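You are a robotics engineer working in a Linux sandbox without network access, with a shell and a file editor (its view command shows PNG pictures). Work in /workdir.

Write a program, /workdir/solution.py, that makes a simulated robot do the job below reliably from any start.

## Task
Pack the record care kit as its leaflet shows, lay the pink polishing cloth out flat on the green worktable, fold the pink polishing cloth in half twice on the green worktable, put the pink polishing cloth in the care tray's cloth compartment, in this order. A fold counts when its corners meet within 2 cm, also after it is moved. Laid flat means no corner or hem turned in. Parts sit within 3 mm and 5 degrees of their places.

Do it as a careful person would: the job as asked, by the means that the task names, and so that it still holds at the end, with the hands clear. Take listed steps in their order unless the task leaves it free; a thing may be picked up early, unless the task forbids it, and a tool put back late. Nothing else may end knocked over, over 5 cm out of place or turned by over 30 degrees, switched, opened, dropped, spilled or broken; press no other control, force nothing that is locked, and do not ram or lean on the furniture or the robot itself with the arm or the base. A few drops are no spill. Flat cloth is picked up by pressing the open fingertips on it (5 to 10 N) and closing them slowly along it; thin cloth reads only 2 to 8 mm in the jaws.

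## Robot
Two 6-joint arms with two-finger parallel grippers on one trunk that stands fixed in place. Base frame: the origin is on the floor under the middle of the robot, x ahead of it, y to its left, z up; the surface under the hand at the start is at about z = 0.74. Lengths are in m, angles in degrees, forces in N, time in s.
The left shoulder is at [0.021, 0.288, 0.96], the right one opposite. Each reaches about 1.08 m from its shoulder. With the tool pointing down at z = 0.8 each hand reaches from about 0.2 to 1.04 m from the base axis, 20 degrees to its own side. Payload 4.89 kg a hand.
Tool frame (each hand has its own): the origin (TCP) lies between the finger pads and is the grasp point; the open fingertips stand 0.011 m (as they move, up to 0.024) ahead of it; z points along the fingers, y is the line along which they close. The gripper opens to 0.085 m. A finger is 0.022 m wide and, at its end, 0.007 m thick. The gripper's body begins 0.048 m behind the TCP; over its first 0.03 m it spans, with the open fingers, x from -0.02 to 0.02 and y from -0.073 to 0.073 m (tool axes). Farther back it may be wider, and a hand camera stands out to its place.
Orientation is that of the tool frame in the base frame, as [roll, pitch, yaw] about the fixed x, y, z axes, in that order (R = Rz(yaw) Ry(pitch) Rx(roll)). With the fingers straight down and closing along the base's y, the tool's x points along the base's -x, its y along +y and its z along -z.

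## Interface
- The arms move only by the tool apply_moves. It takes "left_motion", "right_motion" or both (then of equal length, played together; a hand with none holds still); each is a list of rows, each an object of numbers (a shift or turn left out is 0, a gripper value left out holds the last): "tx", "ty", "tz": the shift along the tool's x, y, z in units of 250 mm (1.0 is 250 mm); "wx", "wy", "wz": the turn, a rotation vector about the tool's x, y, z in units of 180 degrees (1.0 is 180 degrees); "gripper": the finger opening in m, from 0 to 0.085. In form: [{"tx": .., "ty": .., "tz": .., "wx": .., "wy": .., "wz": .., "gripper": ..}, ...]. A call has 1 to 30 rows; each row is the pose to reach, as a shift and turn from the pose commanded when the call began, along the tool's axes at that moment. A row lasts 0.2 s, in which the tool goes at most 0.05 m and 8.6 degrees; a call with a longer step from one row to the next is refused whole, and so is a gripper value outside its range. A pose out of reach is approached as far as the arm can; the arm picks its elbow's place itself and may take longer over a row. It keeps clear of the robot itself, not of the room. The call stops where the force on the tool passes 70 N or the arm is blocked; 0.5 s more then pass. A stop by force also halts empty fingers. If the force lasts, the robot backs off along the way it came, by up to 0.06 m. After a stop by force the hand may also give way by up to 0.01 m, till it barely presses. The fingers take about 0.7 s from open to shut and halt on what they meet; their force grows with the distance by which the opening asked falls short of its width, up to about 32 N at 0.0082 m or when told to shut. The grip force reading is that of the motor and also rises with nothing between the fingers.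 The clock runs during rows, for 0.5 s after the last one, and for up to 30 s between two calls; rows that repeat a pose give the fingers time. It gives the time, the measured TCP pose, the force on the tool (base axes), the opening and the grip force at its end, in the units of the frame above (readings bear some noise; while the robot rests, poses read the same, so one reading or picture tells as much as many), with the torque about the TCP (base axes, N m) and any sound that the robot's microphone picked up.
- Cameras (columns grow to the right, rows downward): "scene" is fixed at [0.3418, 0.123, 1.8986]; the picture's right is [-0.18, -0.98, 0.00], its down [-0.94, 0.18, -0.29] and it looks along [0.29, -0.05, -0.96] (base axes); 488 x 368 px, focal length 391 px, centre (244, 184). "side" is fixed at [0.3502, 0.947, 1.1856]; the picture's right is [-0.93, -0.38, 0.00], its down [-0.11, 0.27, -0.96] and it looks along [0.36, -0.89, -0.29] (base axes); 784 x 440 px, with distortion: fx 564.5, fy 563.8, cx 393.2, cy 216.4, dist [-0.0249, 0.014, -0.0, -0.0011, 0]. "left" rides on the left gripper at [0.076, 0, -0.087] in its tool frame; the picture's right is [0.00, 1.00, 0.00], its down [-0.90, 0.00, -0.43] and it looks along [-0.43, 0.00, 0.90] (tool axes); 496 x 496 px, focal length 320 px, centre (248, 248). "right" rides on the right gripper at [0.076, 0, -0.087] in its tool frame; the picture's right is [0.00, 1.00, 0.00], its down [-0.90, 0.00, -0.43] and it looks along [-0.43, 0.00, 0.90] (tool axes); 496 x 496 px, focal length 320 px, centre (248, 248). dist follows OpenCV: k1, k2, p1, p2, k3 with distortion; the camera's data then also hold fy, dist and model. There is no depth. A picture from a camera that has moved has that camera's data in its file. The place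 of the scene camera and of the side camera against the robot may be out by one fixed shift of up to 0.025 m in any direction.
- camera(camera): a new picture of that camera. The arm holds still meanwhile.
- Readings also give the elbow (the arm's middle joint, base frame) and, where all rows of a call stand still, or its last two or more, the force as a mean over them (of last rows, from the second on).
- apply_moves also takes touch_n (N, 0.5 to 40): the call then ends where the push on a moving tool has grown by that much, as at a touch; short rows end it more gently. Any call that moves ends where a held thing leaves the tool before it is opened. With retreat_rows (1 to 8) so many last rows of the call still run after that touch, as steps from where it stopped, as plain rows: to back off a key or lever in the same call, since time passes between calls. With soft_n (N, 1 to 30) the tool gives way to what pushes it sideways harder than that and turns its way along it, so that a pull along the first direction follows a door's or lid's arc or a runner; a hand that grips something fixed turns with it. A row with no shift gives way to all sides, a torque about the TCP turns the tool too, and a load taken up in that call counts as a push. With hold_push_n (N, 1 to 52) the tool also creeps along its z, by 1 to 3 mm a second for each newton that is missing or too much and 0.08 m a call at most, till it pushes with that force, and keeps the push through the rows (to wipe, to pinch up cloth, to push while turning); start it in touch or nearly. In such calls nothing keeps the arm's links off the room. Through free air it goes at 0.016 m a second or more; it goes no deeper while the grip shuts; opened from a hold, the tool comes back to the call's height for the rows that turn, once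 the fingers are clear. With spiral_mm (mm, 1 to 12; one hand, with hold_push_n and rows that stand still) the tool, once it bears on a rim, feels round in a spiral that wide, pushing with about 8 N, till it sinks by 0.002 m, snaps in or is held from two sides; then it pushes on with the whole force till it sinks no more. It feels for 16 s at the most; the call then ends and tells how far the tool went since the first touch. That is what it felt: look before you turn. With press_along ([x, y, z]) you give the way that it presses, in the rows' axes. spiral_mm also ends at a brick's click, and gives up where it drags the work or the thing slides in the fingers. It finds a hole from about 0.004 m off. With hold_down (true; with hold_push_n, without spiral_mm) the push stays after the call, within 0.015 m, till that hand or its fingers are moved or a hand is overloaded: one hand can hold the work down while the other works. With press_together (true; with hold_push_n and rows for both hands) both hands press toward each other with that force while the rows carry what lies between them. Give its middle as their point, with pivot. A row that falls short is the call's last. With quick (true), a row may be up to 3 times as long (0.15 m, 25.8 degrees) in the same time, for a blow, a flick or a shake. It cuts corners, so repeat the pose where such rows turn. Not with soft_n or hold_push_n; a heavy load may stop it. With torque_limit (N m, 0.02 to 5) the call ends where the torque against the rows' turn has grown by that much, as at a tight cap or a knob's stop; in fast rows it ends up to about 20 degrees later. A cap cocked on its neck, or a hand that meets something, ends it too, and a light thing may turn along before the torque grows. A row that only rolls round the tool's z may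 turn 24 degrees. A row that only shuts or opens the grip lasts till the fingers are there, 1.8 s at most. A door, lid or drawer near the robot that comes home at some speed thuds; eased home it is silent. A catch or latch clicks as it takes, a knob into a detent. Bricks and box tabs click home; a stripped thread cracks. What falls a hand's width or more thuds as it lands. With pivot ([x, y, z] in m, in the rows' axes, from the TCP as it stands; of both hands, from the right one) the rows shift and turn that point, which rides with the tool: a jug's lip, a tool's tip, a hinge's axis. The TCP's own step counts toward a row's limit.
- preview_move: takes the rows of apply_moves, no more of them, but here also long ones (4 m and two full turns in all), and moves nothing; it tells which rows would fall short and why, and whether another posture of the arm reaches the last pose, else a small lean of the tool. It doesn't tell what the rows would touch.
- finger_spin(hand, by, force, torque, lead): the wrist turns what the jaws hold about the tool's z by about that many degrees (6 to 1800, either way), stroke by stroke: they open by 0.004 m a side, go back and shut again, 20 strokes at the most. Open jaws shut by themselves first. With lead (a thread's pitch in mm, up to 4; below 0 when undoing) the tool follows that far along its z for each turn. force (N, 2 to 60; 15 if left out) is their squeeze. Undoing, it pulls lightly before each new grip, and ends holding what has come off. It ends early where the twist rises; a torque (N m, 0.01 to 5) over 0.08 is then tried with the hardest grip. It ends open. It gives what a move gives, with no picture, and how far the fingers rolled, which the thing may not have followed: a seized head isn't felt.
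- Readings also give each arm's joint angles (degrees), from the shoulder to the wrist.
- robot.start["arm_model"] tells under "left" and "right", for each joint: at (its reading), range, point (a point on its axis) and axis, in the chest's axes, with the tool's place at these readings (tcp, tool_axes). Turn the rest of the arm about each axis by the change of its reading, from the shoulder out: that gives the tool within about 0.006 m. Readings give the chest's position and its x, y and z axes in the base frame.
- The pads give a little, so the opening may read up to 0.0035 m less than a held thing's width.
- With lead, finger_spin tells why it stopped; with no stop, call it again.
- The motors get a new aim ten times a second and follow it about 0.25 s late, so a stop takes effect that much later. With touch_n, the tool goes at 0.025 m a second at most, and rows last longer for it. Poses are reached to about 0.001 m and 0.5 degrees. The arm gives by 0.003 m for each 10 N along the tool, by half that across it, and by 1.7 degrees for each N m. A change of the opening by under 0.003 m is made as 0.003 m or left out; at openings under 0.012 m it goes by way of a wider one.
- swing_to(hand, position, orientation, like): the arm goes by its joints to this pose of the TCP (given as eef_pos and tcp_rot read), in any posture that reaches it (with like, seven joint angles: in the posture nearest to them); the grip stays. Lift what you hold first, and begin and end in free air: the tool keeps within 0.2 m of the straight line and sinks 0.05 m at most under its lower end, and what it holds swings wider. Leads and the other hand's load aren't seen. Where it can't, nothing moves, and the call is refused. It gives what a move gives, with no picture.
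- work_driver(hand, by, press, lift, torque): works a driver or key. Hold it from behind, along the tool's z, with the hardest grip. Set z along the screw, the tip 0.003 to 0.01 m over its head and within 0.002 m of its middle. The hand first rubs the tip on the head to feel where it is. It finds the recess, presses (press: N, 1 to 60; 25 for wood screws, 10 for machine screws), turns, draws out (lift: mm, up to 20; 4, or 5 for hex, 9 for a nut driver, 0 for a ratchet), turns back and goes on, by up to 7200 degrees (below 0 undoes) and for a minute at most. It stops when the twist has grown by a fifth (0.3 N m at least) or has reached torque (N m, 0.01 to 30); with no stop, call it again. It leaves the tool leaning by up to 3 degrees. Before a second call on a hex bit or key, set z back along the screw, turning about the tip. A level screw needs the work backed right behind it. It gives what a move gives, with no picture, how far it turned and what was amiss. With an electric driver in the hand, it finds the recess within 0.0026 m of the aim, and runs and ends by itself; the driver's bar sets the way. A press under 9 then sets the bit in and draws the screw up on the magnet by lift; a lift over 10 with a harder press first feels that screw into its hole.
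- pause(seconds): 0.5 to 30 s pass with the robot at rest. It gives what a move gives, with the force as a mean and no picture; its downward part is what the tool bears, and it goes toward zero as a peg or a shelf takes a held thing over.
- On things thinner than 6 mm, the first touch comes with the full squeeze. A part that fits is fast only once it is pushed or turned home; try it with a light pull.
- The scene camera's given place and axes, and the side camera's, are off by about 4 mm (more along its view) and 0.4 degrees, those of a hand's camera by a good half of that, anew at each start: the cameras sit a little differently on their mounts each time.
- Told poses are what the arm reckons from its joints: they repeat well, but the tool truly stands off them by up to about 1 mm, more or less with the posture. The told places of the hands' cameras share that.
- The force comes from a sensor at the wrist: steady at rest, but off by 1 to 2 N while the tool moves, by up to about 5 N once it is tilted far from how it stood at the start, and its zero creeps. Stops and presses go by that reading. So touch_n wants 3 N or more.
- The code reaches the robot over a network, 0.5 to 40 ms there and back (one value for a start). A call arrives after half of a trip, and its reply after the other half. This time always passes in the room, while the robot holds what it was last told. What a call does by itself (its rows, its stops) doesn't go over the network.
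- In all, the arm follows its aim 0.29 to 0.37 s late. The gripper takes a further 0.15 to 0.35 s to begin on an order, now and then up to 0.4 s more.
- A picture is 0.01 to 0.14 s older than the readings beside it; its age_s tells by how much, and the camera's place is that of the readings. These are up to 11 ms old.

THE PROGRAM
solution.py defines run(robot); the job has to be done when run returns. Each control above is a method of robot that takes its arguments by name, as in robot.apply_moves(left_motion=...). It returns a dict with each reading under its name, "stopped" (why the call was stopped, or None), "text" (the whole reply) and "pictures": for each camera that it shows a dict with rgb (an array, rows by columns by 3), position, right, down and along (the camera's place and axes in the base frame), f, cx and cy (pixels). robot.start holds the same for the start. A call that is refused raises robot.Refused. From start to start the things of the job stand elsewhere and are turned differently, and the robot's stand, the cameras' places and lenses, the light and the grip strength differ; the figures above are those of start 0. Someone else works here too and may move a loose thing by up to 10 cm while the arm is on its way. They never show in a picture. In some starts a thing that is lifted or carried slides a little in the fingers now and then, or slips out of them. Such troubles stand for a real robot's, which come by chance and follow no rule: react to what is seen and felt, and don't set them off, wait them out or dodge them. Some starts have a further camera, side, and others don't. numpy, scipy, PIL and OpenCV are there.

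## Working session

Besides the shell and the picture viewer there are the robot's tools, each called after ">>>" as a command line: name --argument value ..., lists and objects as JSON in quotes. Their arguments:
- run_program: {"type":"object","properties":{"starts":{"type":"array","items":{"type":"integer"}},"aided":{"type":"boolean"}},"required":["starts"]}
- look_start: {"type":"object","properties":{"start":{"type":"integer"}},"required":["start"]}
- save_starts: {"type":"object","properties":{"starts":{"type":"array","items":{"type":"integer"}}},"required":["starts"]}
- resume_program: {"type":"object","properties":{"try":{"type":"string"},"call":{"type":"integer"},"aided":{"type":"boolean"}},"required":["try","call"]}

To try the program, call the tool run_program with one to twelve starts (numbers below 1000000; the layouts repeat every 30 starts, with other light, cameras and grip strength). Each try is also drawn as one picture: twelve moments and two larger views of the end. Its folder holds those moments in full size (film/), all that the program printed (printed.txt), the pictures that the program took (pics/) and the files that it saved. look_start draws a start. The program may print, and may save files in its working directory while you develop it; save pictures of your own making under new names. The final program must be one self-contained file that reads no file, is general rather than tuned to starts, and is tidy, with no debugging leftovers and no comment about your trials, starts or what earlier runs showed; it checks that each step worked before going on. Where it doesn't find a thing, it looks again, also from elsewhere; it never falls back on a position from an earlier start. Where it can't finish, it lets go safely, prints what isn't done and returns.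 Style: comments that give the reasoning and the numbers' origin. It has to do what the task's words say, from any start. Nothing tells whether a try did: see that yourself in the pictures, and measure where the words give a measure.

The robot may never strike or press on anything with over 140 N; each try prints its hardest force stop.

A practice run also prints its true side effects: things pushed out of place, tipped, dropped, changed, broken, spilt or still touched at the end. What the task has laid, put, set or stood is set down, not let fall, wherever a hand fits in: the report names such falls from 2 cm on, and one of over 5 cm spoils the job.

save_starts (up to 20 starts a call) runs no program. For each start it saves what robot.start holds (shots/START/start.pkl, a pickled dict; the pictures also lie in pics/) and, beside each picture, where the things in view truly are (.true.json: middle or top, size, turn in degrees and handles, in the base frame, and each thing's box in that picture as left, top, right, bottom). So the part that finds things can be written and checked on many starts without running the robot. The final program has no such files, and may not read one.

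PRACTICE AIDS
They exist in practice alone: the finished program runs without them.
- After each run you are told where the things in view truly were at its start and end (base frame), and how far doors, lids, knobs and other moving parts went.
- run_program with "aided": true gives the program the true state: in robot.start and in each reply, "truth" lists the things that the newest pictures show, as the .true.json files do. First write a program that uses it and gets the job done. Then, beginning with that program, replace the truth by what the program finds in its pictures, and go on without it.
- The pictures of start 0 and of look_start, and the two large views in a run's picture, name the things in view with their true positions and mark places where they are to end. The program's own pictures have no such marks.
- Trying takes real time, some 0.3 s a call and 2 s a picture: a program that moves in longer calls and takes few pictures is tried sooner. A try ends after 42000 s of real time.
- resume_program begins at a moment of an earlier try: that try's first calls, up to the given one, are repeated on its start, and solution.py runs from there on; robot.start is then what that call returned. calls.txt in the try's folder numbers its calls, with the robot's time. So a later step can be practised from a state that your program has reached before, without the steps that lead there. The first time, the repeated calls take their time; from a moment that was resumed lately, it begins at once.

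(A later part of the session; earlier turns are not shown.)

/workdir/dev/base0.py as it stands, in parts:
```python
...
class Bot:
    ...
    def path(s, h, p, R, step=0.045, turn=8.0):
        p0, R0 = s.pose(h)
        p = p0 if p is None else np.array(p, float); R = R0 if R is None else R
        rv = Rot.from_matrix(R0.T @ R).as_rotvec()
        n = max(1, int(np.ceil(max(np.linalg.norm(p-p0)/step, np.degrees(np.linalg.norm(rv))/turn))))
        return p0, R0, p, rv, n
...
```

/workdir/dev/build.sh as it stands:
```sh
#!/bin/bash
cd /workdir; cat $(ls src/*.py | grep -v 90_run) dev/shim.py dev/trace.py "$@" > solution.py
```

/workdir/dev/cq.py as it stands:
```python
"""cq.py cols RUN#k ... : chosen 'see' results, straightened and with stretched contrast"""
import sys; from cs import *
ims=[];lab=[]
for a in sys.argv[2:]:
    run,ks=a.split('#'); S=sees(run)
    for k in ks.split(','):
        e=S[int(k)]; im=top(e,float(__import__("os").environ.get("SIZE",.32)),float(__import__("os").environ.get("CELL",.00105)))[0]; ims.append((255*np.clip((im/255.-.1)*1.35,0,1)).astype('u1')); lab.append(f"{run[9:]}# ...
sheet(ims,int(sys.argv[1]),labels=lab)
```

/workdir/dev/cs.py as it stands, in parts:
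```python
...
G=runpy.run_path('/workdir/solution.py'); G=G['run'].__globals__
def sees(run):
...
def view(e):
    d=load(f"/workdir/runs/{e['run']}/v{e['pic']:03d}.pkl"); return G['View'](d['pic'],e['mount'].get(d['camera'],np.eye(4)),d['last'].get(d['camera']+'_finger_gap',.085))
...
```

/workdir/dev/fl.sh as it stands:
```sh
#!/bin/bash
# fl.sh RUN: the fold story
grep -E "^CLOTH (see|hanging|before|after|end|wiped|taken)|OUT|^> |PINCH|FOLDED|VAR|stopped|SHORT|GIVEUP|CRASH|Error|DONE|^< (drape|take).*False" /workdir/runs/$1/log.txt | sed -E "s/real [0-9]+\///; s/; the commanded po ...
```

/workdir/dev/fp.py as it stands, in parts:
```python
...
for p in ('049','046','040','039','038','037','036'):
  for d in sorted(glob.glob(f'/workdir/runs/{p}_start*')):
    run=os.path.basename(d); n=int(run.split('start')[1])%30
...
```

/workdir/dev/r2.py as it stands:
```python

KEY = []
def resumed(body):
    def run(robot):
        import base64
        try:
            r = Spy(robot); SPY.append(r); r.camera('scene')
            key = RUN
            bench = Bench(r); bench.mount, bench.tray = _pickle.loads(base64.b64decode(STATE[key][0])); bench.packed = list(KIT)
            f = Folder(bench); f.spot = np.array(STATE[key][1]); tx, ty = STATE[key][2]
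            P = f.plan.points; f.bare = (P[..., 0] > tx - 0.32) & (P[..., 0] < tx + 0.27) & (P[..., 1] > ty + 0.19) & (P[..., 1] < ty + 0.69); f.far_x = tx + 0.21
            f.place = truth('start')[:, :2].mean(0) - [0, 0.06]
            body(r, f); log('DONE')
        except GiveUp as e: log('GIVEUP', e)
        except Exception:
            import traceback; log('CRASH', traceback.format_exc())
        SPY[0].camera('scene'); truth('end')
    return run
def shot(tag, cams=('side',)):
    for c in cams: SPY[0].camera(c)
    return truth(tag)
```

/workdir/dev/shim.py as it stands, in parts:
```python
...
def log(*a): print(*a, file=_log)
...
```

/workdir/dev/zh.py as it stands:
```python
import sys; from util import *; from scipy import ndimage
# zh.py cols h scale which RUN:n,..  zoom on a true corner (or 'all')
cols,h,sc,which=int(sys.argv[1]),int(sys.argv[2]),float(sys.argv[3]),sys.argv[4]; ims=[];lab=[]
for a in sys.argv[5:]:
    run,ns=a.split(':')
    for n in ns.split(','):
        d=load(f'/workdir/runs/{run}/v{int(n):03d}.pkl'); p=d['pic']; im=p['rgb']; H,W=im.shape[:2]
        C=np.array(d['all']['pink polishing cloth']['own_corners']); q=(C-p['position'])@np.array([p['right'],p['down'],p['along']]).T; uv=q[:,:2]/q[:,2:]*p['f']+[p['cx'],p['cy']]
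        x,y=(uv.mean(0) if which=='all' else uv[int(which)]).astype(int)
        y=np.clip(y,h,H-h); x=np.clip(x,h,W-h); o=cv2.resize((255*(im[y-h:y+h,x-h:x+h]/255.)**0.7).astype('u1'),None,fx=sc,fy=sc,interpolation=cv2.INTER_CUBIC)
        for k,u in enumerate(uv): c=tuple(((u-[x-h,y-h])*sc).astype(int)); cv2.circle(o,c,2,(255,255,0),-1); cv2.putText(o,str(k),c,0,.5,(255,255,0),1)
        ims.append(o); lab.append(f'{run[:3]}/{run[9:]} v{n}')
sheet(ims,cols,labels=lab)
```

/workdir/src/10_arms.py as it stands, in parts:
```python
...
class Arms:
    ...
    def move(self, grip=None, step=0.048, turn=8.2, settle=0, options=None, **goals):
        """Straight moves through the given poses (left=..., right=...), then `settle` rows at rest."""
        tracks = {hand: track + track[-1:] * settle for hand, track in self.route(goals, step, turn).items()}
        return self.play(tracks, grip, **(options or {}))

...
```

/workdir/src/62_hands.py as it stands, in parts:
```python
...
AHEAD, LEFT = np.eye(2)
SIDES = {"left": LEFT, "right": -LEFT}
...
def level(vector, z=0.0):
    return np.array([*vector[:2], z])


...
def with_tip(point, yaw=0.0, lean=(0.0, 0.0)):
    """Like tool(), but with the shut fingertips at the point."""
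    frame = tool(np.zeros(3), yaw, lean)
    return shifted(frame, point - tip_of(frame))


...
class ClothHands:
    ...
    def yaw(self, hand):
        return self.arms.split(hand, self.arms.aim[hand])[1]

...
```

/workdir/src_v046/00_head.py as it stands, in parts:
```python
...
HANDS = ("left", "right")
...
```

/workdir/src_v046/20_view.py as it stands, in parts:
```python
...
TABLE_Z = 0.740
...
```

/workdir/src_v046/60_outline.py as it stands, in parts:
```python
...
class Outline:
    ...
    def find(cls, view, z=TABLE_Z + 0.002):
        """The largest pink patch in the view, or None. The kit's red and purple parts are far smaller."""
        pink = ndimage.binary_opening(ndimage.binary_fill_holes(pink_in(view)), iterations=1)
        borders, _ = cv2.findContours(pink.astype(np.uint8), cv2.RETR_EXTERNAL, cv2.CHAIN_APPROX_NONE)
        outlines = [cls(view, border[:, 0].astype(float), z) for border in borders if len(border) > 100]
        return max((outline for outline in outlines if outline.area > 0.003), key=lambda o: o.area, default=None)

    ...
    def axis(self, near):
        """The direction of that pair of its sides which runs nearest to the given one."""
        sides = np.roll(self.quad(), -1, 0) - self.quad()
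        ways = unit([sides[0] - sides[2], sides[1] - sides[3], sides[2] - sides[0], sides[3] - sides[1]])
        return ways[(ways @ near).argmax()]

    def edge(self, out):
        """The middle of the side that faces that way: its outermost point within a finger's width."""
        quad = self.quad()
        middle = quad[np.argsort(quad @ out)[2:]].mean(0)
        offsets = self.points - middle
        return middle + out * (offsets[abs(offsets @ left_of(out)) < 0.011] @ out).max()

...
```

View /tmp/m.png

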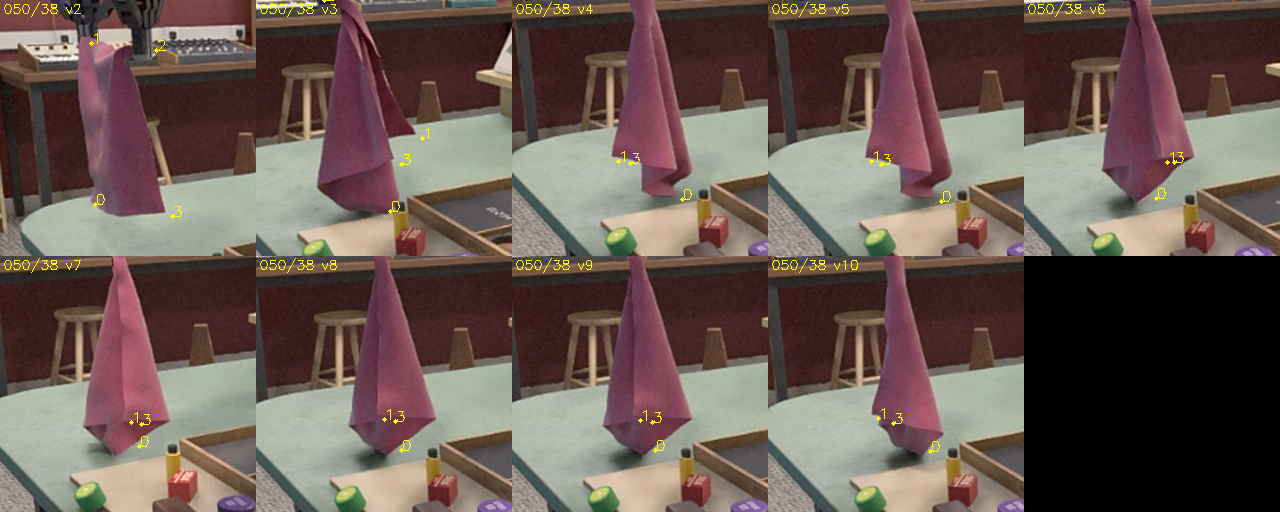

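```bash
cd /workdir; cat > dev/h3.py <<'E'
RUN = '049_start38'
def hang(f, twist, apart=0.233, z=0.285, lean=0, x=0.413):
    way = AHEAD
    return f.arms.move(settle=2, step=0.02, **{h: with_tip(level([x, 0.2] + SIDES[h] * apart / 2, TABLE_Z + z), SIDES[h][1] * (-135 + twist), lean * way) for h in HANDS})
def body(r, f):
    assert abs(f.yaw('left') + 135) < 5 and abs(f.yaw('right') - 135) < 5
    for tag, kw in (('tw20', dict(twist=20)), ('tw45', dict(twist=45)), ('tw65', dict(twist=65)), ('tw45taut', dict(twist=45, apart=0.243)), ('taut', dict(twist=0, apart=0.243))):
        log(tag, hang(f, **kw)); shot(tag)
run = resumed(body)
E
dev/build.sh dev/c0.py dev/state2.py dev/r2.py dev/h3.py
```

```text
(no output)
```

>>> resume_program --try "049_start38" --call 89 --aided true

```text
start 38: the program ran to its end; ended at 149 s after 12 calls; force stops 0; side effects: care cloth is still touched; picture: runs/051_start38/film.png
truly, at the start (base frame, m): record care tray middle [0.577, -0.2, 0.761], turned -90.0 degrees; blue cleaner bottle middle [0.428, 0.098, 0.758], turned -180.0 degrees; orange cleaner bottle middle [0.43, -0.385, 0.776], turned -93.0 degrees; yellow stylus brush middle [0.43, -0.082, 0.774], turned -90.0 degrees; silver record weight middle [0.322, -0.013, 0.766], turned 14.0 degrees; black stylus scale middle [0.359, -0.427, 0.758], turned -156.0 degrees; walnut record brush middle [0.365, -0.24, 0.765], turned -94.0 degrees; green bubble level middle [0.32, -0.086, 0.756], turned -101.0 degrees; brass spindle adapter middle [0.43, -0.31, 0.765], turned -88.0 degrees; red stylus box middle [0.42, -0.128, 0.762], turned -131.0 degrees; purple stylus gel pot middle [0.433, -0.232, 0.762], turned -95.0 degrees; pink polishing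 cloth middle [0.675, 0.321, 0.756], its own corners [[0.704, 0.432, 0.742], [0.715, 0.345, 0.744], [0.736, 0.227, 0.741], [0.58, 0.34, 0.741]], 33% lying open; green worktable top [0.62, -0.18, 0.74], turned -90.0 degrees; care tray's cloth compartment top [0.577, -0.079, 0.755], turned -90.0 degrees; beige work board middle [0.505, -0.2, 0.744], turned -90.0 degrees; care kit leaflet middle [1.008, 0.258, 0.975], turned -90.0 degrees
truly, at the end (base frame, m): record care tray middle [0.577, -0.2, 0.761], turned -90.0 degrees; blue cleaner bottle middle [0.635, -0.254, 0.802], turned 68.0 degrees; orange cleaner bottle middle [0.43, -0.385, 0.776], turned -93.0 degrees; yellow stylus brush middle [0.43, -0.082, 0.774], turned -90.0 degrees; silver record weight middle [0.575, -0.265, 0.774], turned 16.0 degrees; black stylus scale middle [0.359, -0.427, 0.758], turned -156.0 degrees; walnut record brush middle [0.365, -0.24, 0.765], turned -94.0 degrees; green bubble level middle [0.32, -0.086, 0.756], turned -101.0 degrees; brass spindle adapter middle [0.43, -0.31, 0.765], turned -88.0 degrees; red stylus box middle [0.42, -0.128, 0.762], turned -131.0 degrees; purple stylus gel pot middle [0.433, -0.232, 0.762], turned -95.0 degrees; pink polishing cloth middle [0.387, 0.183, 0.926], its own corners [[0.393, 0.295, 0.787], [0.408, 0.317, 1.038], [0.419, 0.073, 1.04], [0.423, 0.067, 0.818]], 10% lying open; green worktable top [0.62, -0.18, 0.74], turned -90.0 degrees; care tray's cloth compartment top [0.577, -0.079, 0.755], turned -90.0 degrees; beige work board middle [0.505, -0.2, 0.744], turned -90.0 degrees
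```

```bash
cd /workdir/dev; grep -vE "pic v" ../runs/051_start38/log.txt | cut -c1-130 | grep -E "^CLOTH|stopped|False"; python zh.py 6 90 1.2 all 050_start38:2 051_start38:2,3,4,5,6
```

```text
CLOTH start 390,300,48 409,312,298 420,76,301 425,65,79 open 0.14 top 305 d 251 236 222 240 x 339 330
CLOTH tw20 394,306,49 410,311,298 417,74,300 434,69,79 open 0.17 top 305 d 250 237 222 242 x 343 327
CLOTH tw45 403,308,49 413,311,298 413,73,300 445,70,80 open 0.18 top 304 d 249 238 222 244 x 344 327
CLOTH tw65 407,310,50 415,311,298 409,74,300 452,69,80 open 0.17 top 304 d 248 237 224 247 x 344 328
CLOTH tw45taut 406,306,48 413,315,298 413,69,300 454,73,80 open 0.15 top 303 d 250 246 224 240 x 346 328
CLOTH taut 393,295,47 408,317,298 419,73,300 423,66,78 open 0.1 top 303 d 252 244 222 233 x 338 334
CLOTH end 393,295,47 408,317,298 419,73,300 423,67,78 open 0.1 top 303 d 252 244 222 232 x 338 333
```

View /tmp/m.png

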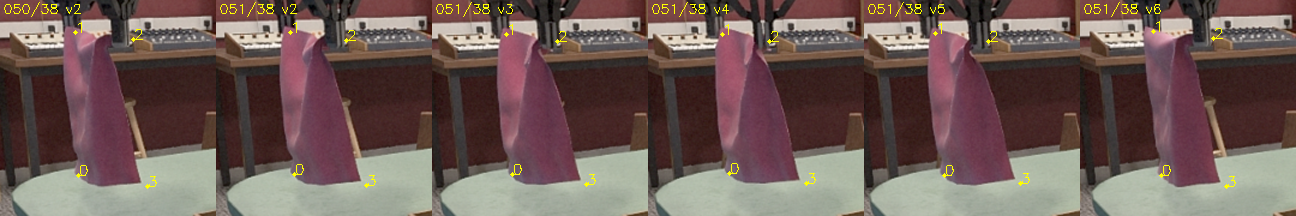

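```bash
cd /workdir; cat > dev/h3.py <<'E'
RUN = '049_start38'
def hang(f, z=0.285, x=0.413, **kw):
    return {h: with_tip(level([x, 0.2] + SIDES[h] * 0.233 / 2, TABLE_Z + z), SIDES[h][1] * -135) for h in HANDS}
def lay(f, marks, **kw):
    tr = {h: [hang(f, z, 0.413 + run)[h] for z, run in marks] for h in HANDS}
    return f.arms.move(**kw, **tr)
def body(r, f):
    L = 0.245
    old = [(0.006 + 0.239 * h, 0.279 * (1 - h * h)) for h in np.linspace(0.9, 0, 10)]
    lay(f, old[:5], step=0.035); shot('old')
    lay(f, [(0.30, 0.15), (0.30, 0.0), (0.285, 0.0)], settle=4); shot('up')
    lay(f, [(0.225, 0.085), (0.175, 0.165), (0.125, 0.215)], step=0.14, options={'quick': True}); shot('quick')
    lay(f, [(0.30, 0.15), (0.30, 0.0), (0.285, 0.0)], settle=4); shot('up')
    lay(f, [(0.245, 0)] + old[:5], step=0.035); shot('new')
run = resumed(body)
E
dev/build.sh dev/c0.py dev/state2.py dev/r2.py dev/h3.py
```

```text
(no output)
```

>>> resume_program --try "049_start38" --call 89 --aided true

```text
start 38: the program ran to its end; ended at 156 s after 12 calls; force stops 0; side effects: care cloth is still touched; picture: runs/052_start38/film.png
truly, at the start (base frame, m): record care tray middle [0.577, -0.2, 0.761], turned -90.0 degrees; blue cleaner bottle middle [0.428, 0.098, 0.758], turned -180.0 degrees; orange cleaner bottle middle [0.43, -0.385, 0.776], turned -93.0 degrees; yellow stylus brush middle [0.43, -0.082, 0.774], turned -90.0 degrees; silver record weight middle [0.322, -0.013, 0.766], turned 14.0 degrees; black stylus scale middle [0.359, -0.427, 0.758], turned -156.0 degrees; walnut record brush middle [0.365, -0.24, 0.765], turned -94.0 degrees; green bubble level middle [0.32, -0.086, 0.756], turned -101.0 degrees; brass spindle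 adapter middle [0.43, -0.31, 0.765], turned -88.0 degrees; red stylus box middle [0.42, -0.128, 0.762], turned -131.0 degrees; purple stylus gel pot middle [0.433, -0.232, 0.762], turned -95.0 degrees; pink polishing cloth middle [0.675, 0.321, 0.756], its own corners [[0.704, 0.432, 0.742], [0.715, 0.345, 0.744], [0.736, 0.227, 0.741], [0.58, 0.34, 0.741]], 33% lying open; green worktable top [0.62, -0.18, 0.74], turned -90.0 degrees; care tray's cloth compartment top [0.577, -0.079, 0.755], turned -90.0 degrees; beige work board middle [0.505, -0.2, 0.744], turned -90.0 degrees; care kit leaflet middle [1.008, 0.258, 0.975], turned -90.0 degrees
truly, at the end (base frame, m): record care tray middle [0.577, -0.2, 0.761], turned -90.0 degrees; blue cleaner bottle middle [0.635, -0.254, 0.802], turned 68.0 degrees; orange cleaner bottle middle [0.43, -0.385, 0.776], turned -93.0 degrees; yellow stylus brush middle [0.43, -0.082, 0.774], turned -90.0 degrees; silver record weight middle [0.575, -0.265, 0.774], turned 16.0 degrees; black stylus scale middle [0.359, -0.427, 0.758], turned -156.0 degrees; walnut record brush middle [0.365, -0.24, 0.765], turned -94.0 degrees; green bubble level middle [0.32, -0.086, 0.756], turned -101.0 degrees; brass spindle adapter middle [0.43, -0.31, 0.765], turned -88.0 degrees; red stylus box middle [0.42, -0.128, 0.762], turned -131.0 degrees; purple stylus gel pot middle [0.433, -0.232, 0.762], turned -95.0 degrees; pink polishing cloth middle [0.55, 0.188, 0.79], its own corners [[0.447, 0.312, 0.742], [0.619, 0.312, 0.878], [0.629, 0.076, 0.879], [0.486, 0.087, 0.741]], 64% lying open; green worktable top [0.62, -0.18, 0.74], turned -90.0 degrees; care tray's cloth compartment top [0.577, -0.079, 0.755], turned -90.0 degrees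; beige work board middle [0.505, -0.2, 0.744], turned -90.0 degrees; care kit leaflet middle [1.008, 0.258, 0.975], turned -90.0 degrees
```

```bash
cd /workdir/dev; grep -vE "pic v" ../runs/052_start38/log.txt | cut -c1-130 | grep -E "^CLOTH|stopped|False"; python zh.py 3 100 1.7 all 052_start38:2,3,4,5,6
```

```text
CLOTH start 390,300,48 409,312,298 420,76,301 425,65,79 open 0.14 top 305 d 251 236 222 240 x 339 330
CLOTH old 445,306,2 618,312,138 630,77,141 486,64,1 open 0.64 top 145 d 220 235 201 245 x 326 313
CLOTH up 373,304,50 409,312,298 420,76,300 426,76,80 open 0.15 top 305 d 251 236 220 236 x 342 322
CLOTH quick 468,317,2 623,313,138 633,77,140 464,60,1 open 0.61 top 145 d 206 236 219 257 x 322 329
CLOTH up 377,303,49 409,312,299 420,76,300 427,69,80 open 0.13 top 305 d 252 236 220 241 x 341 328
CLOTH new 447,312,2 618,312,138 629,76,139 486,87,1 open 0.65 top 145 d 218 236 199 228 x 328 295
CLOTH end 447,312,2 619,312,138 629,76,139 486,87,1 open 0.64 top 145 d 219 236 199 228 x 328 295
```

View /tmp/m.png

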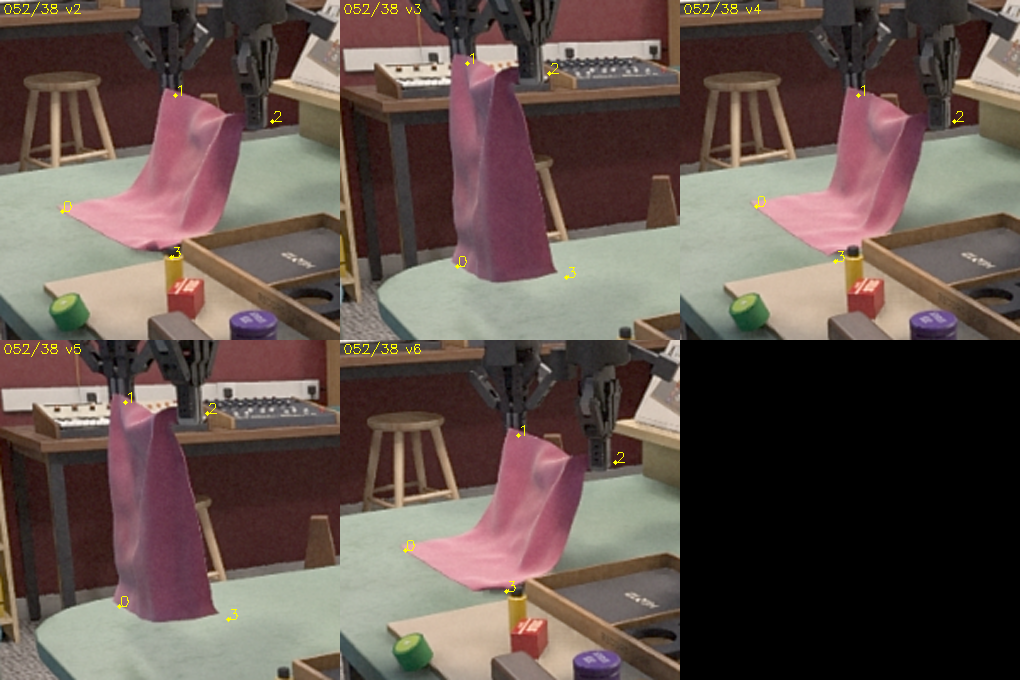

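```bash
cd /workdir/dev; cat > md.py <<'E'
from cs import *; import glob,os
lo=G['left_of']
def new(o,out):
    depth=(o.points@out).max()-o.points@out; along=lo(out)
    b=o.points[(depth>.035)&(depth<.07)]@along; m=b.mean()
    return (np.median(b[b>m])+np.median(b[b<m]))/2, np.median(b[b>m])-np.median(b[b<m])
for p in ('046','049'):
  for d in sorted(glob.glob(f'/workdir/runs/{p}_start*')):
    run=os.path.basename(d); S=sees(run)
    for k,e in enumerate(S[:-1]):
        if e['act'].startswith(('> fold_once','> fold_twice')):
            o=G['Outline'].find(view(e)); s=''
            for side in (G['LEFT'],-G['LEFT']):
                out=o.axis(side); m,w=new(o,out); sg=np.sign(lo(out)[0])
                C=e['C'][:,:2]; two=C[np.argsort(C@out)[2:]] if e['act'][7]=='o' else C
                s+=' | new-old %5.1f truemid-old %5.1f width %3.0f'%(1000*sg*(m-o.edge(out)@lo(out)),1000*sg*((two.mean(0)-o.edge(out))@lo(out)),1000*w)
            N=S[k+1]['C']; D=lambda i,j:1000*np.linalg.norm(N[i]-N[j])
            r=min((D(0,1),D(2,3)),(D(1,2),D(3,0)),key=sum) if e['act'][7]=='o' else (max(D(i,j) for i in range(4) for j in range(4)),)
            print(run[:3],run[9:].rjust(2),e['act'][7:11],s,np.round(r))
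E
python md.py | sort -k3,3 -s
```

```text
046  1 once  | new-old   2.7 truemid-old   0.1 width 243 | new-old  -2.2 truemid-old   5.7 width 249 [8. 4.]
046 15 once  | new-old   3.5 truemid-old   0.6 width 252 | new-old  -1.5 truemid-old   0.7 width 246 [5. 5.]
046 18 once  | new-old  -0.3 truemid-old   2.6 width 249 | new-old   1.9 truemid-old   1.6 width 245 [14.  3.]
046 21 once  | new-old  -0.6 truemid-old  -1.8 width 248 | new-old   0.7 truemid-old  -1.1 width 243 [3. 4.]
046 24 once  | new-old   1.9 truemid-old   0.6 width 246 | new-old  -0.4 truemid-old   8.1 width 245 [2. 3.]
046 27 once  | new-old   1.8 truemid-old   0.2 width 251 | new-old  -0.6 truemid-old  -1.3 width 251 [8. 4.]
046 28 once  | new-old  -0.4 truemid-old   1.0 width 253 | new-old  -1.2 truemid-old   2.1 width 245 [4. 4.]
046  3 once  | new-old   3.5 truemid-old   0.2 width 253 | new-old   1.5 truemid-old  -0.6 width 252 [6. 4.]
046  5 once  | new-old  -4.4 truemid-old  -0.6 width 249 | new-old  -3.3 truemid-old   2.1 width 244 [3. 2.]
046  7 once  | new-old  -0.4 truemid-old  -0.6 width 253 | new-old   2.1 truemid-old   0.2 width 254 [7. 6.]
046  9 once  | new-old   0.5 truemid-old   0.2 width 252 | new-old   0.7 truemid-old  -0.2 width 251 [3. 2.]
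049 30 once  | new-old   1.9 truemid-old  -2.9 width 253 | new-old   0.1 truemid-old   0.7 width 257 [10.  9.]
049 32 once  | new-old  -1.9 truemid-old  -0.1 width 253 | new-old  -1.0 truemid-old  -0.1 width 255 [2. 4.]
049 34 once  | new-old  -0.4 truemid-old  -1.0 width 255 | new-old   0.7 truemid-old  -1.3 width 254 [4. 2.]
049 36 once  | new-old  -2.1 truemid-old  -1.5 width 256 | new-old   0.6 truemid-old  -1.4 width 256 [6. 2.]
049 40 once  | new-old  -1.2 truemid-old  -0.4 width 254 | new-old   0.8 truemid-old   1.6 width 256 [ 3. 18.]
049 46 once  | new-old  -0.2 truemid-old  -0.4 width 254 | new-old   1.3 truemid-old   1.4 width 253 [5. 5.]
049 50 once  | new-old  -1.0 truemid-old   1.1 width 256 | new-old  -0.1 truemid-old   1.8 width 254 [14.  7.]
049 53 once  | new-old  -3.4 truemid-old  -1.9 width 246 | new-old  -1.6 truemid-old  -1.3 width 250 [37. 18.]
046  1 twic  | new-old   0.2 truemid-old  -1.4 width 257 | new-old   0.2 truemid-old  -1.4 width 258 [59.]
046 15 twic  | new-old  -0.8 truemid-old  -2.2 width 257 | new-old  -0.2 truemid-old  -2.2 width 258 [46.]
046 18 twic  | new-old  -0.3 truemid-old   0.0 width 258 | new-old   0.3 truemid-old   0.0 width 258 [27.]
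046 21 twic  | new-old  -0.5 truemid-old  -0.9 width 256 | new-old  -0.4 truemid-old  -0.9 width 257 [42.]
046 24 twic  | new-old  -0.9 truemid-old  -0.4 width 257 | new-old  -0.5 truemid-old  -0.4 width 258 [20.]
046 27 twic  | new-old   0.4 truemid-old  -1.8 width 259 | new-old   0.1 truemid-old  -1.8 width 259 [26.]
046 28 twic  | new-old  -0.5 truemid-old  -0.5 width 259 | new-old  -0.5 truemid-old  -0.5 width 259 [24.]
046  3 twic  | new-old  -0.0 truemid-old  -1.9 width 259 | new-old   0.2 truemid-old  -1.9 width 259 [37.]
046  5 twic  | new-old   0.4 truemid-old   1.0 width 257 | new-old   0.6 truemid-old   1.0 width 258 [12.]
046  7 twic  | new-old  -0.2 truemid-old  -2.0 width 259 | new-old   0.1 truemid-old  -2.0 width 259 [49.]
046  9 twic  | new-old   0.8 truemid-old   0.1 width 256 | new-old   0.5 truemid-old   0.1 width 257 [13.]
049 30 twic  | new-old  -1.5 truemid-old  -3.5 width 259 | new-old  -0.2 truemid-old  -3.5 width 257 [73.]
049 32 twic  | new-old   0.4 truemid-old   0.4 width 256 | new-old   0.6 truemid-old   0.4 width 256 [13.]
049 34 twic  | new-old   0.4 truemid-old  -1.0 width 256 | new-old   0.4 truemid-old  -1.0 width 257 [13.]
049 36 twic  | new-old  -0.2 truemid-old  -1.1 width 257 | new-old  -0.2 truemid-old  -1.1 width 256 [9.]
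049 40 twic  | new-old  -0.5 truemid-old  -2.4 width 256 | new-old   0.1 truemid-old  -2.4 width 257 [21.]
049 46 twic  | new-old   0.8 truemid-old  -0.3 width 256 | new-old   1.1 truemid-old  -0.3 width 256 [57.]
049 50 twic  | new-old   0.6 truemid-old   3.5 width 257 | new-old   0.9 truemid-old   3.5 width 258 [35.]
```

```bash
cd /workdir/dev; SIZE=.33 CELL=.0013 python cq.py 5 049_start53#8 049_start40#8 049_start50#6 049_start30#6 046_start18#3 049_start53#9 049_start40#9 049_start50#7 049_start30#7 046_start18#4; for r in 049_start53 049_start40 049_start50 049_start30; do ./fl.sh $r | grep -B2 -A6 "^> fold_once" | grep -E "^(see|hanging|  PINCH|  OUT)"; echo; done
```

```text
see 444,-31,2 451,221,1 689,227,1 687,-28,1 open 0.99 top 16 d 252 238 255 243 x 356 343
  OUT sides [253. 237. 253. 240.] span [256. 262.] area 0.969 FLAT
  PINCH l 573,216 g46 lean0 -> 2.6; r 567,-19 g46 lean0 -> 2.6;
hanging 407,210,29 659,265,15 671,266,39 425,213,29 open 0.15 top 147 d 258 27 252 18 x 270 240
see 432,117,1 676,201,1 698,172,9 449,124,1 open 0.55 top 17 d 258 37 254 18 x 272 240
  OUT sides [142. 258. 125. 259.] span [143. 273.] area 0.533 

see 654,285,5 667,37,1 419,25,11 406,276,7 open 0.98 top 12 d 248 248 251 248 x 351 354
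  OUT sides [248. 250. 256. 251.] span [256. 260.] area 0.987 FLAT
  PINCH l 531,273 g46 lean0 -> 2.8; r 541,39 g46 lean0 -> 2.8;
hanging 660,328,25 421,268,27 415,273,26 659,343,30 open 0.15 top 146 d 246 8 254 16 x 251 250
see 687,238,1 443,175,10 441,175,12 688,239,19 open 0.51 top 20 d 252 3 255 18 x 254 253
  OUT sides [125. 263. 127. 257.] span [133. 262.] area 0.505 

see 778,53,5 526,89,3 544,325,5 798,307,1 open 1.0 top 18 d 255 237 255 255 x 359 349
  OUT sides [253. 240. 256. 255.] span [256. 262.] area 0.983 FLAT
  PINCH l 670,307 g46 lean0 -> 2.8; r 651,73 g46 lean0 -> 2.8;
hanging 456,295,19 473,300,27 704,371,29 702,370,23 open 0.16 top 147 d 19 242 6 257 x 260 239
see 478,216,1 490,219,7 729,281,7 726,284,2 open 0.52 top 17 d 14 247 7 257 x 259 245
  OUT sides [125. 260. 127. 259.] span [132. 262.] area 0.510 

see 409,324,6 651,330,1 675,81,9 422,72,7 open 0.98 top 14 d 242 250 253 252 x 360 345
  OUT sides [247. 251. 254. 258.] span [260. 263.] area 0.990 FLAT
  PINCH l 534,321 g47 lean0 -> 2.7; r 548,88 g46 lean0 -> 2.7;
hanging 667,377,25 658,372,35 416,308,19 420,318,26 open 0.16 top 146 d 14 251 13 254 x 260 244
see 688,293,17 685,285,12 439,226,1 444,227,9 open 0.51 top 17 d 10 253 9 253 x 258 248
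  OUT sides [129. 262. 126. 257.] span [135. 263.] area 0.509 
```

View /tmp/m.png

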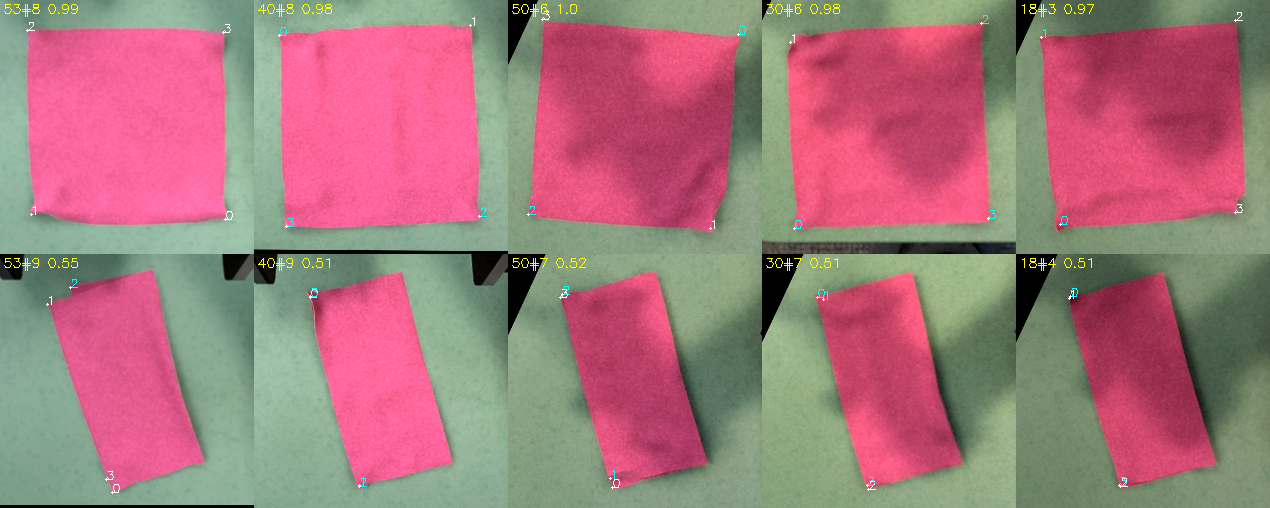

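```bash
cd /workdir; for d in runs/04[69]_start*; do if grep -q "^> fold_twice" $d/log.txt; then echo -n "${d##*/} "; sed -n '/^> fold_twice/,/^CLOTH see/p' $d/log.txt | awk '/CLOTH see/{print "=>",$12,$13,$14,$15,$17,$18; exit} /PINCH/{printf "%s ", $0}' | sed -E 's/ +PINCH//g; s/[0-9]+,-?[0-9]+ //g; s/lean[0-9]+ //g'; fi; done; sed -n '/^> fold_twice/,/^CLOTH hanging/p' runs/049_start46/log.txt | grep apply | sed -E "s/\[[-0-9. ,]+\], \[[-0-9. ,]+\], (\[[-0-9. ,]+\])/\1/g; s/real [0-9\/]+//" | cut -c1-170
```

```text
046_start1  l g46 -> 2.4; r g46 -> 4.0; => 48 2 57 18 46 59
046_start15  l g46 -> 2.7; r g46 -> 3.1; => 46 2 44 7 45 46
046_start18  l g46 -> 3.6; r g46 -> 3.2; => 19 2 25 27 19 26
046_start21  l g46 -> 2.7; r g46 -> 3.1; => 42 6 32 7 37 36
046_start24  l g46 -> 4.6; r g46 -> 3.0; => 2 5 18 19 5 20
046_start27  l g46 -> 3.6; r g46 -> 3.1; => 8 7 19 24 10 26
046_start28  l g46 -> 2.9; r g46 -> 3.1; => 11 17 8 14 10 24
046_start3  l g47 -> 2.9; r g46 -> 2.9; => 5 19 19 33 17 37
046_start5  l g47 -> 4.9; r g46 -> 3.2; => 12 6 5 7 11 6
046_start7  l g47 -> 2.8; r g46 -> 2.8; => 49 3 48 6 47 49
046_start9  l g46 -> 4.4; r g46 -> 3.6; => 2 2 12 13 4 13
049_start30  l g46 -> 2.5; r g46 -> 3.5; => 52 20 59 27 36 73
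049_start32  l g47 -> 6.0; r g46 -> 3.2; => 9 4 9 8 13 8
049_start34  l g46 -> 3.6; r g46 -> 3.1; => 4 4 10 11 4 13
049_start36  l g46 -> 4.1; r g46 -> 4.1; => 9 7 6 5 9 6
049_start40  l g46 -> 4.4; r g46 -> 3.2; => 2 9 21 18 10 20
049_start46  l g46 -> 2.3; r g46 -> 6.0; => 29 57 5 42 44 53
049_start50  l g46 -> 2.8; r g46 -> 3.2; => 29 11 9 35 28 12
 [197] apply 13 {'quick': True}  t 349.5  ('l', [-0.2, 0.1, 0.3], 0.0216) ('r', [-0.5, 0.7, 0.2], 0.0851)
 [198] apply 3 {'quick': True}  t 350.7  ('l', [0.4, 0.1, -0.1], 0.0455) ('r', [-0.5, -0.1, 0.4], 0.0465)
 [199] apply 4   t 352.2  ('l', [0.3, -0.2, 0.3], 0.0455) ('r', [0.3, 0.1, 0.4], 0.0465)
 [200] apply 4   t 353.6  ('l', [0.4, -0.2, 1.0], 0.0455) ('r', [0.0, 0.5, 0.4], 0.0465)
 [201] apply 3   t 354.9  ('l', [-1.6, 1.0, 13.6], 0.0467) ('r', [-1.0, -0.3, 9.9], 0.0467)
 [202] apply 3   t 356.1  ('l', [-2.2, 1.4, 16.7], 0.0476) ('r', [-2.1, -1.0, 15.5], 0.0476)
 [203] apply 3   t 357.3  ('l', [-2.2, 1.4, 16.9], 0.0476) ('r', [-1.5, -1.1, 15.5], 0.0476)
 [204] apply 8   t 365.6  ('l', [-2.6, -0.3, 22.8], 0.0064) ('r', [-2.6, -1.7, 20.8], 0.0071)
 [205] apply 2   t 367.2  ('l', [0.2, -0.2, -0.9], 0.0023) ('r', [0.0, 0.0, 0.2], 0.006)
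 [207] apply 2   t 368.3  ('l', [0.3, -0.3, -0.5], 0.0023) ('r', [0.0, 0.1, 0.2], 0.006)
 [209] apply 12   t 371.4  ('l', [-0.2, -0.1, -0.5], 0.0023) ('r', [0.2, 0.3, -1.0], 0.006)
```

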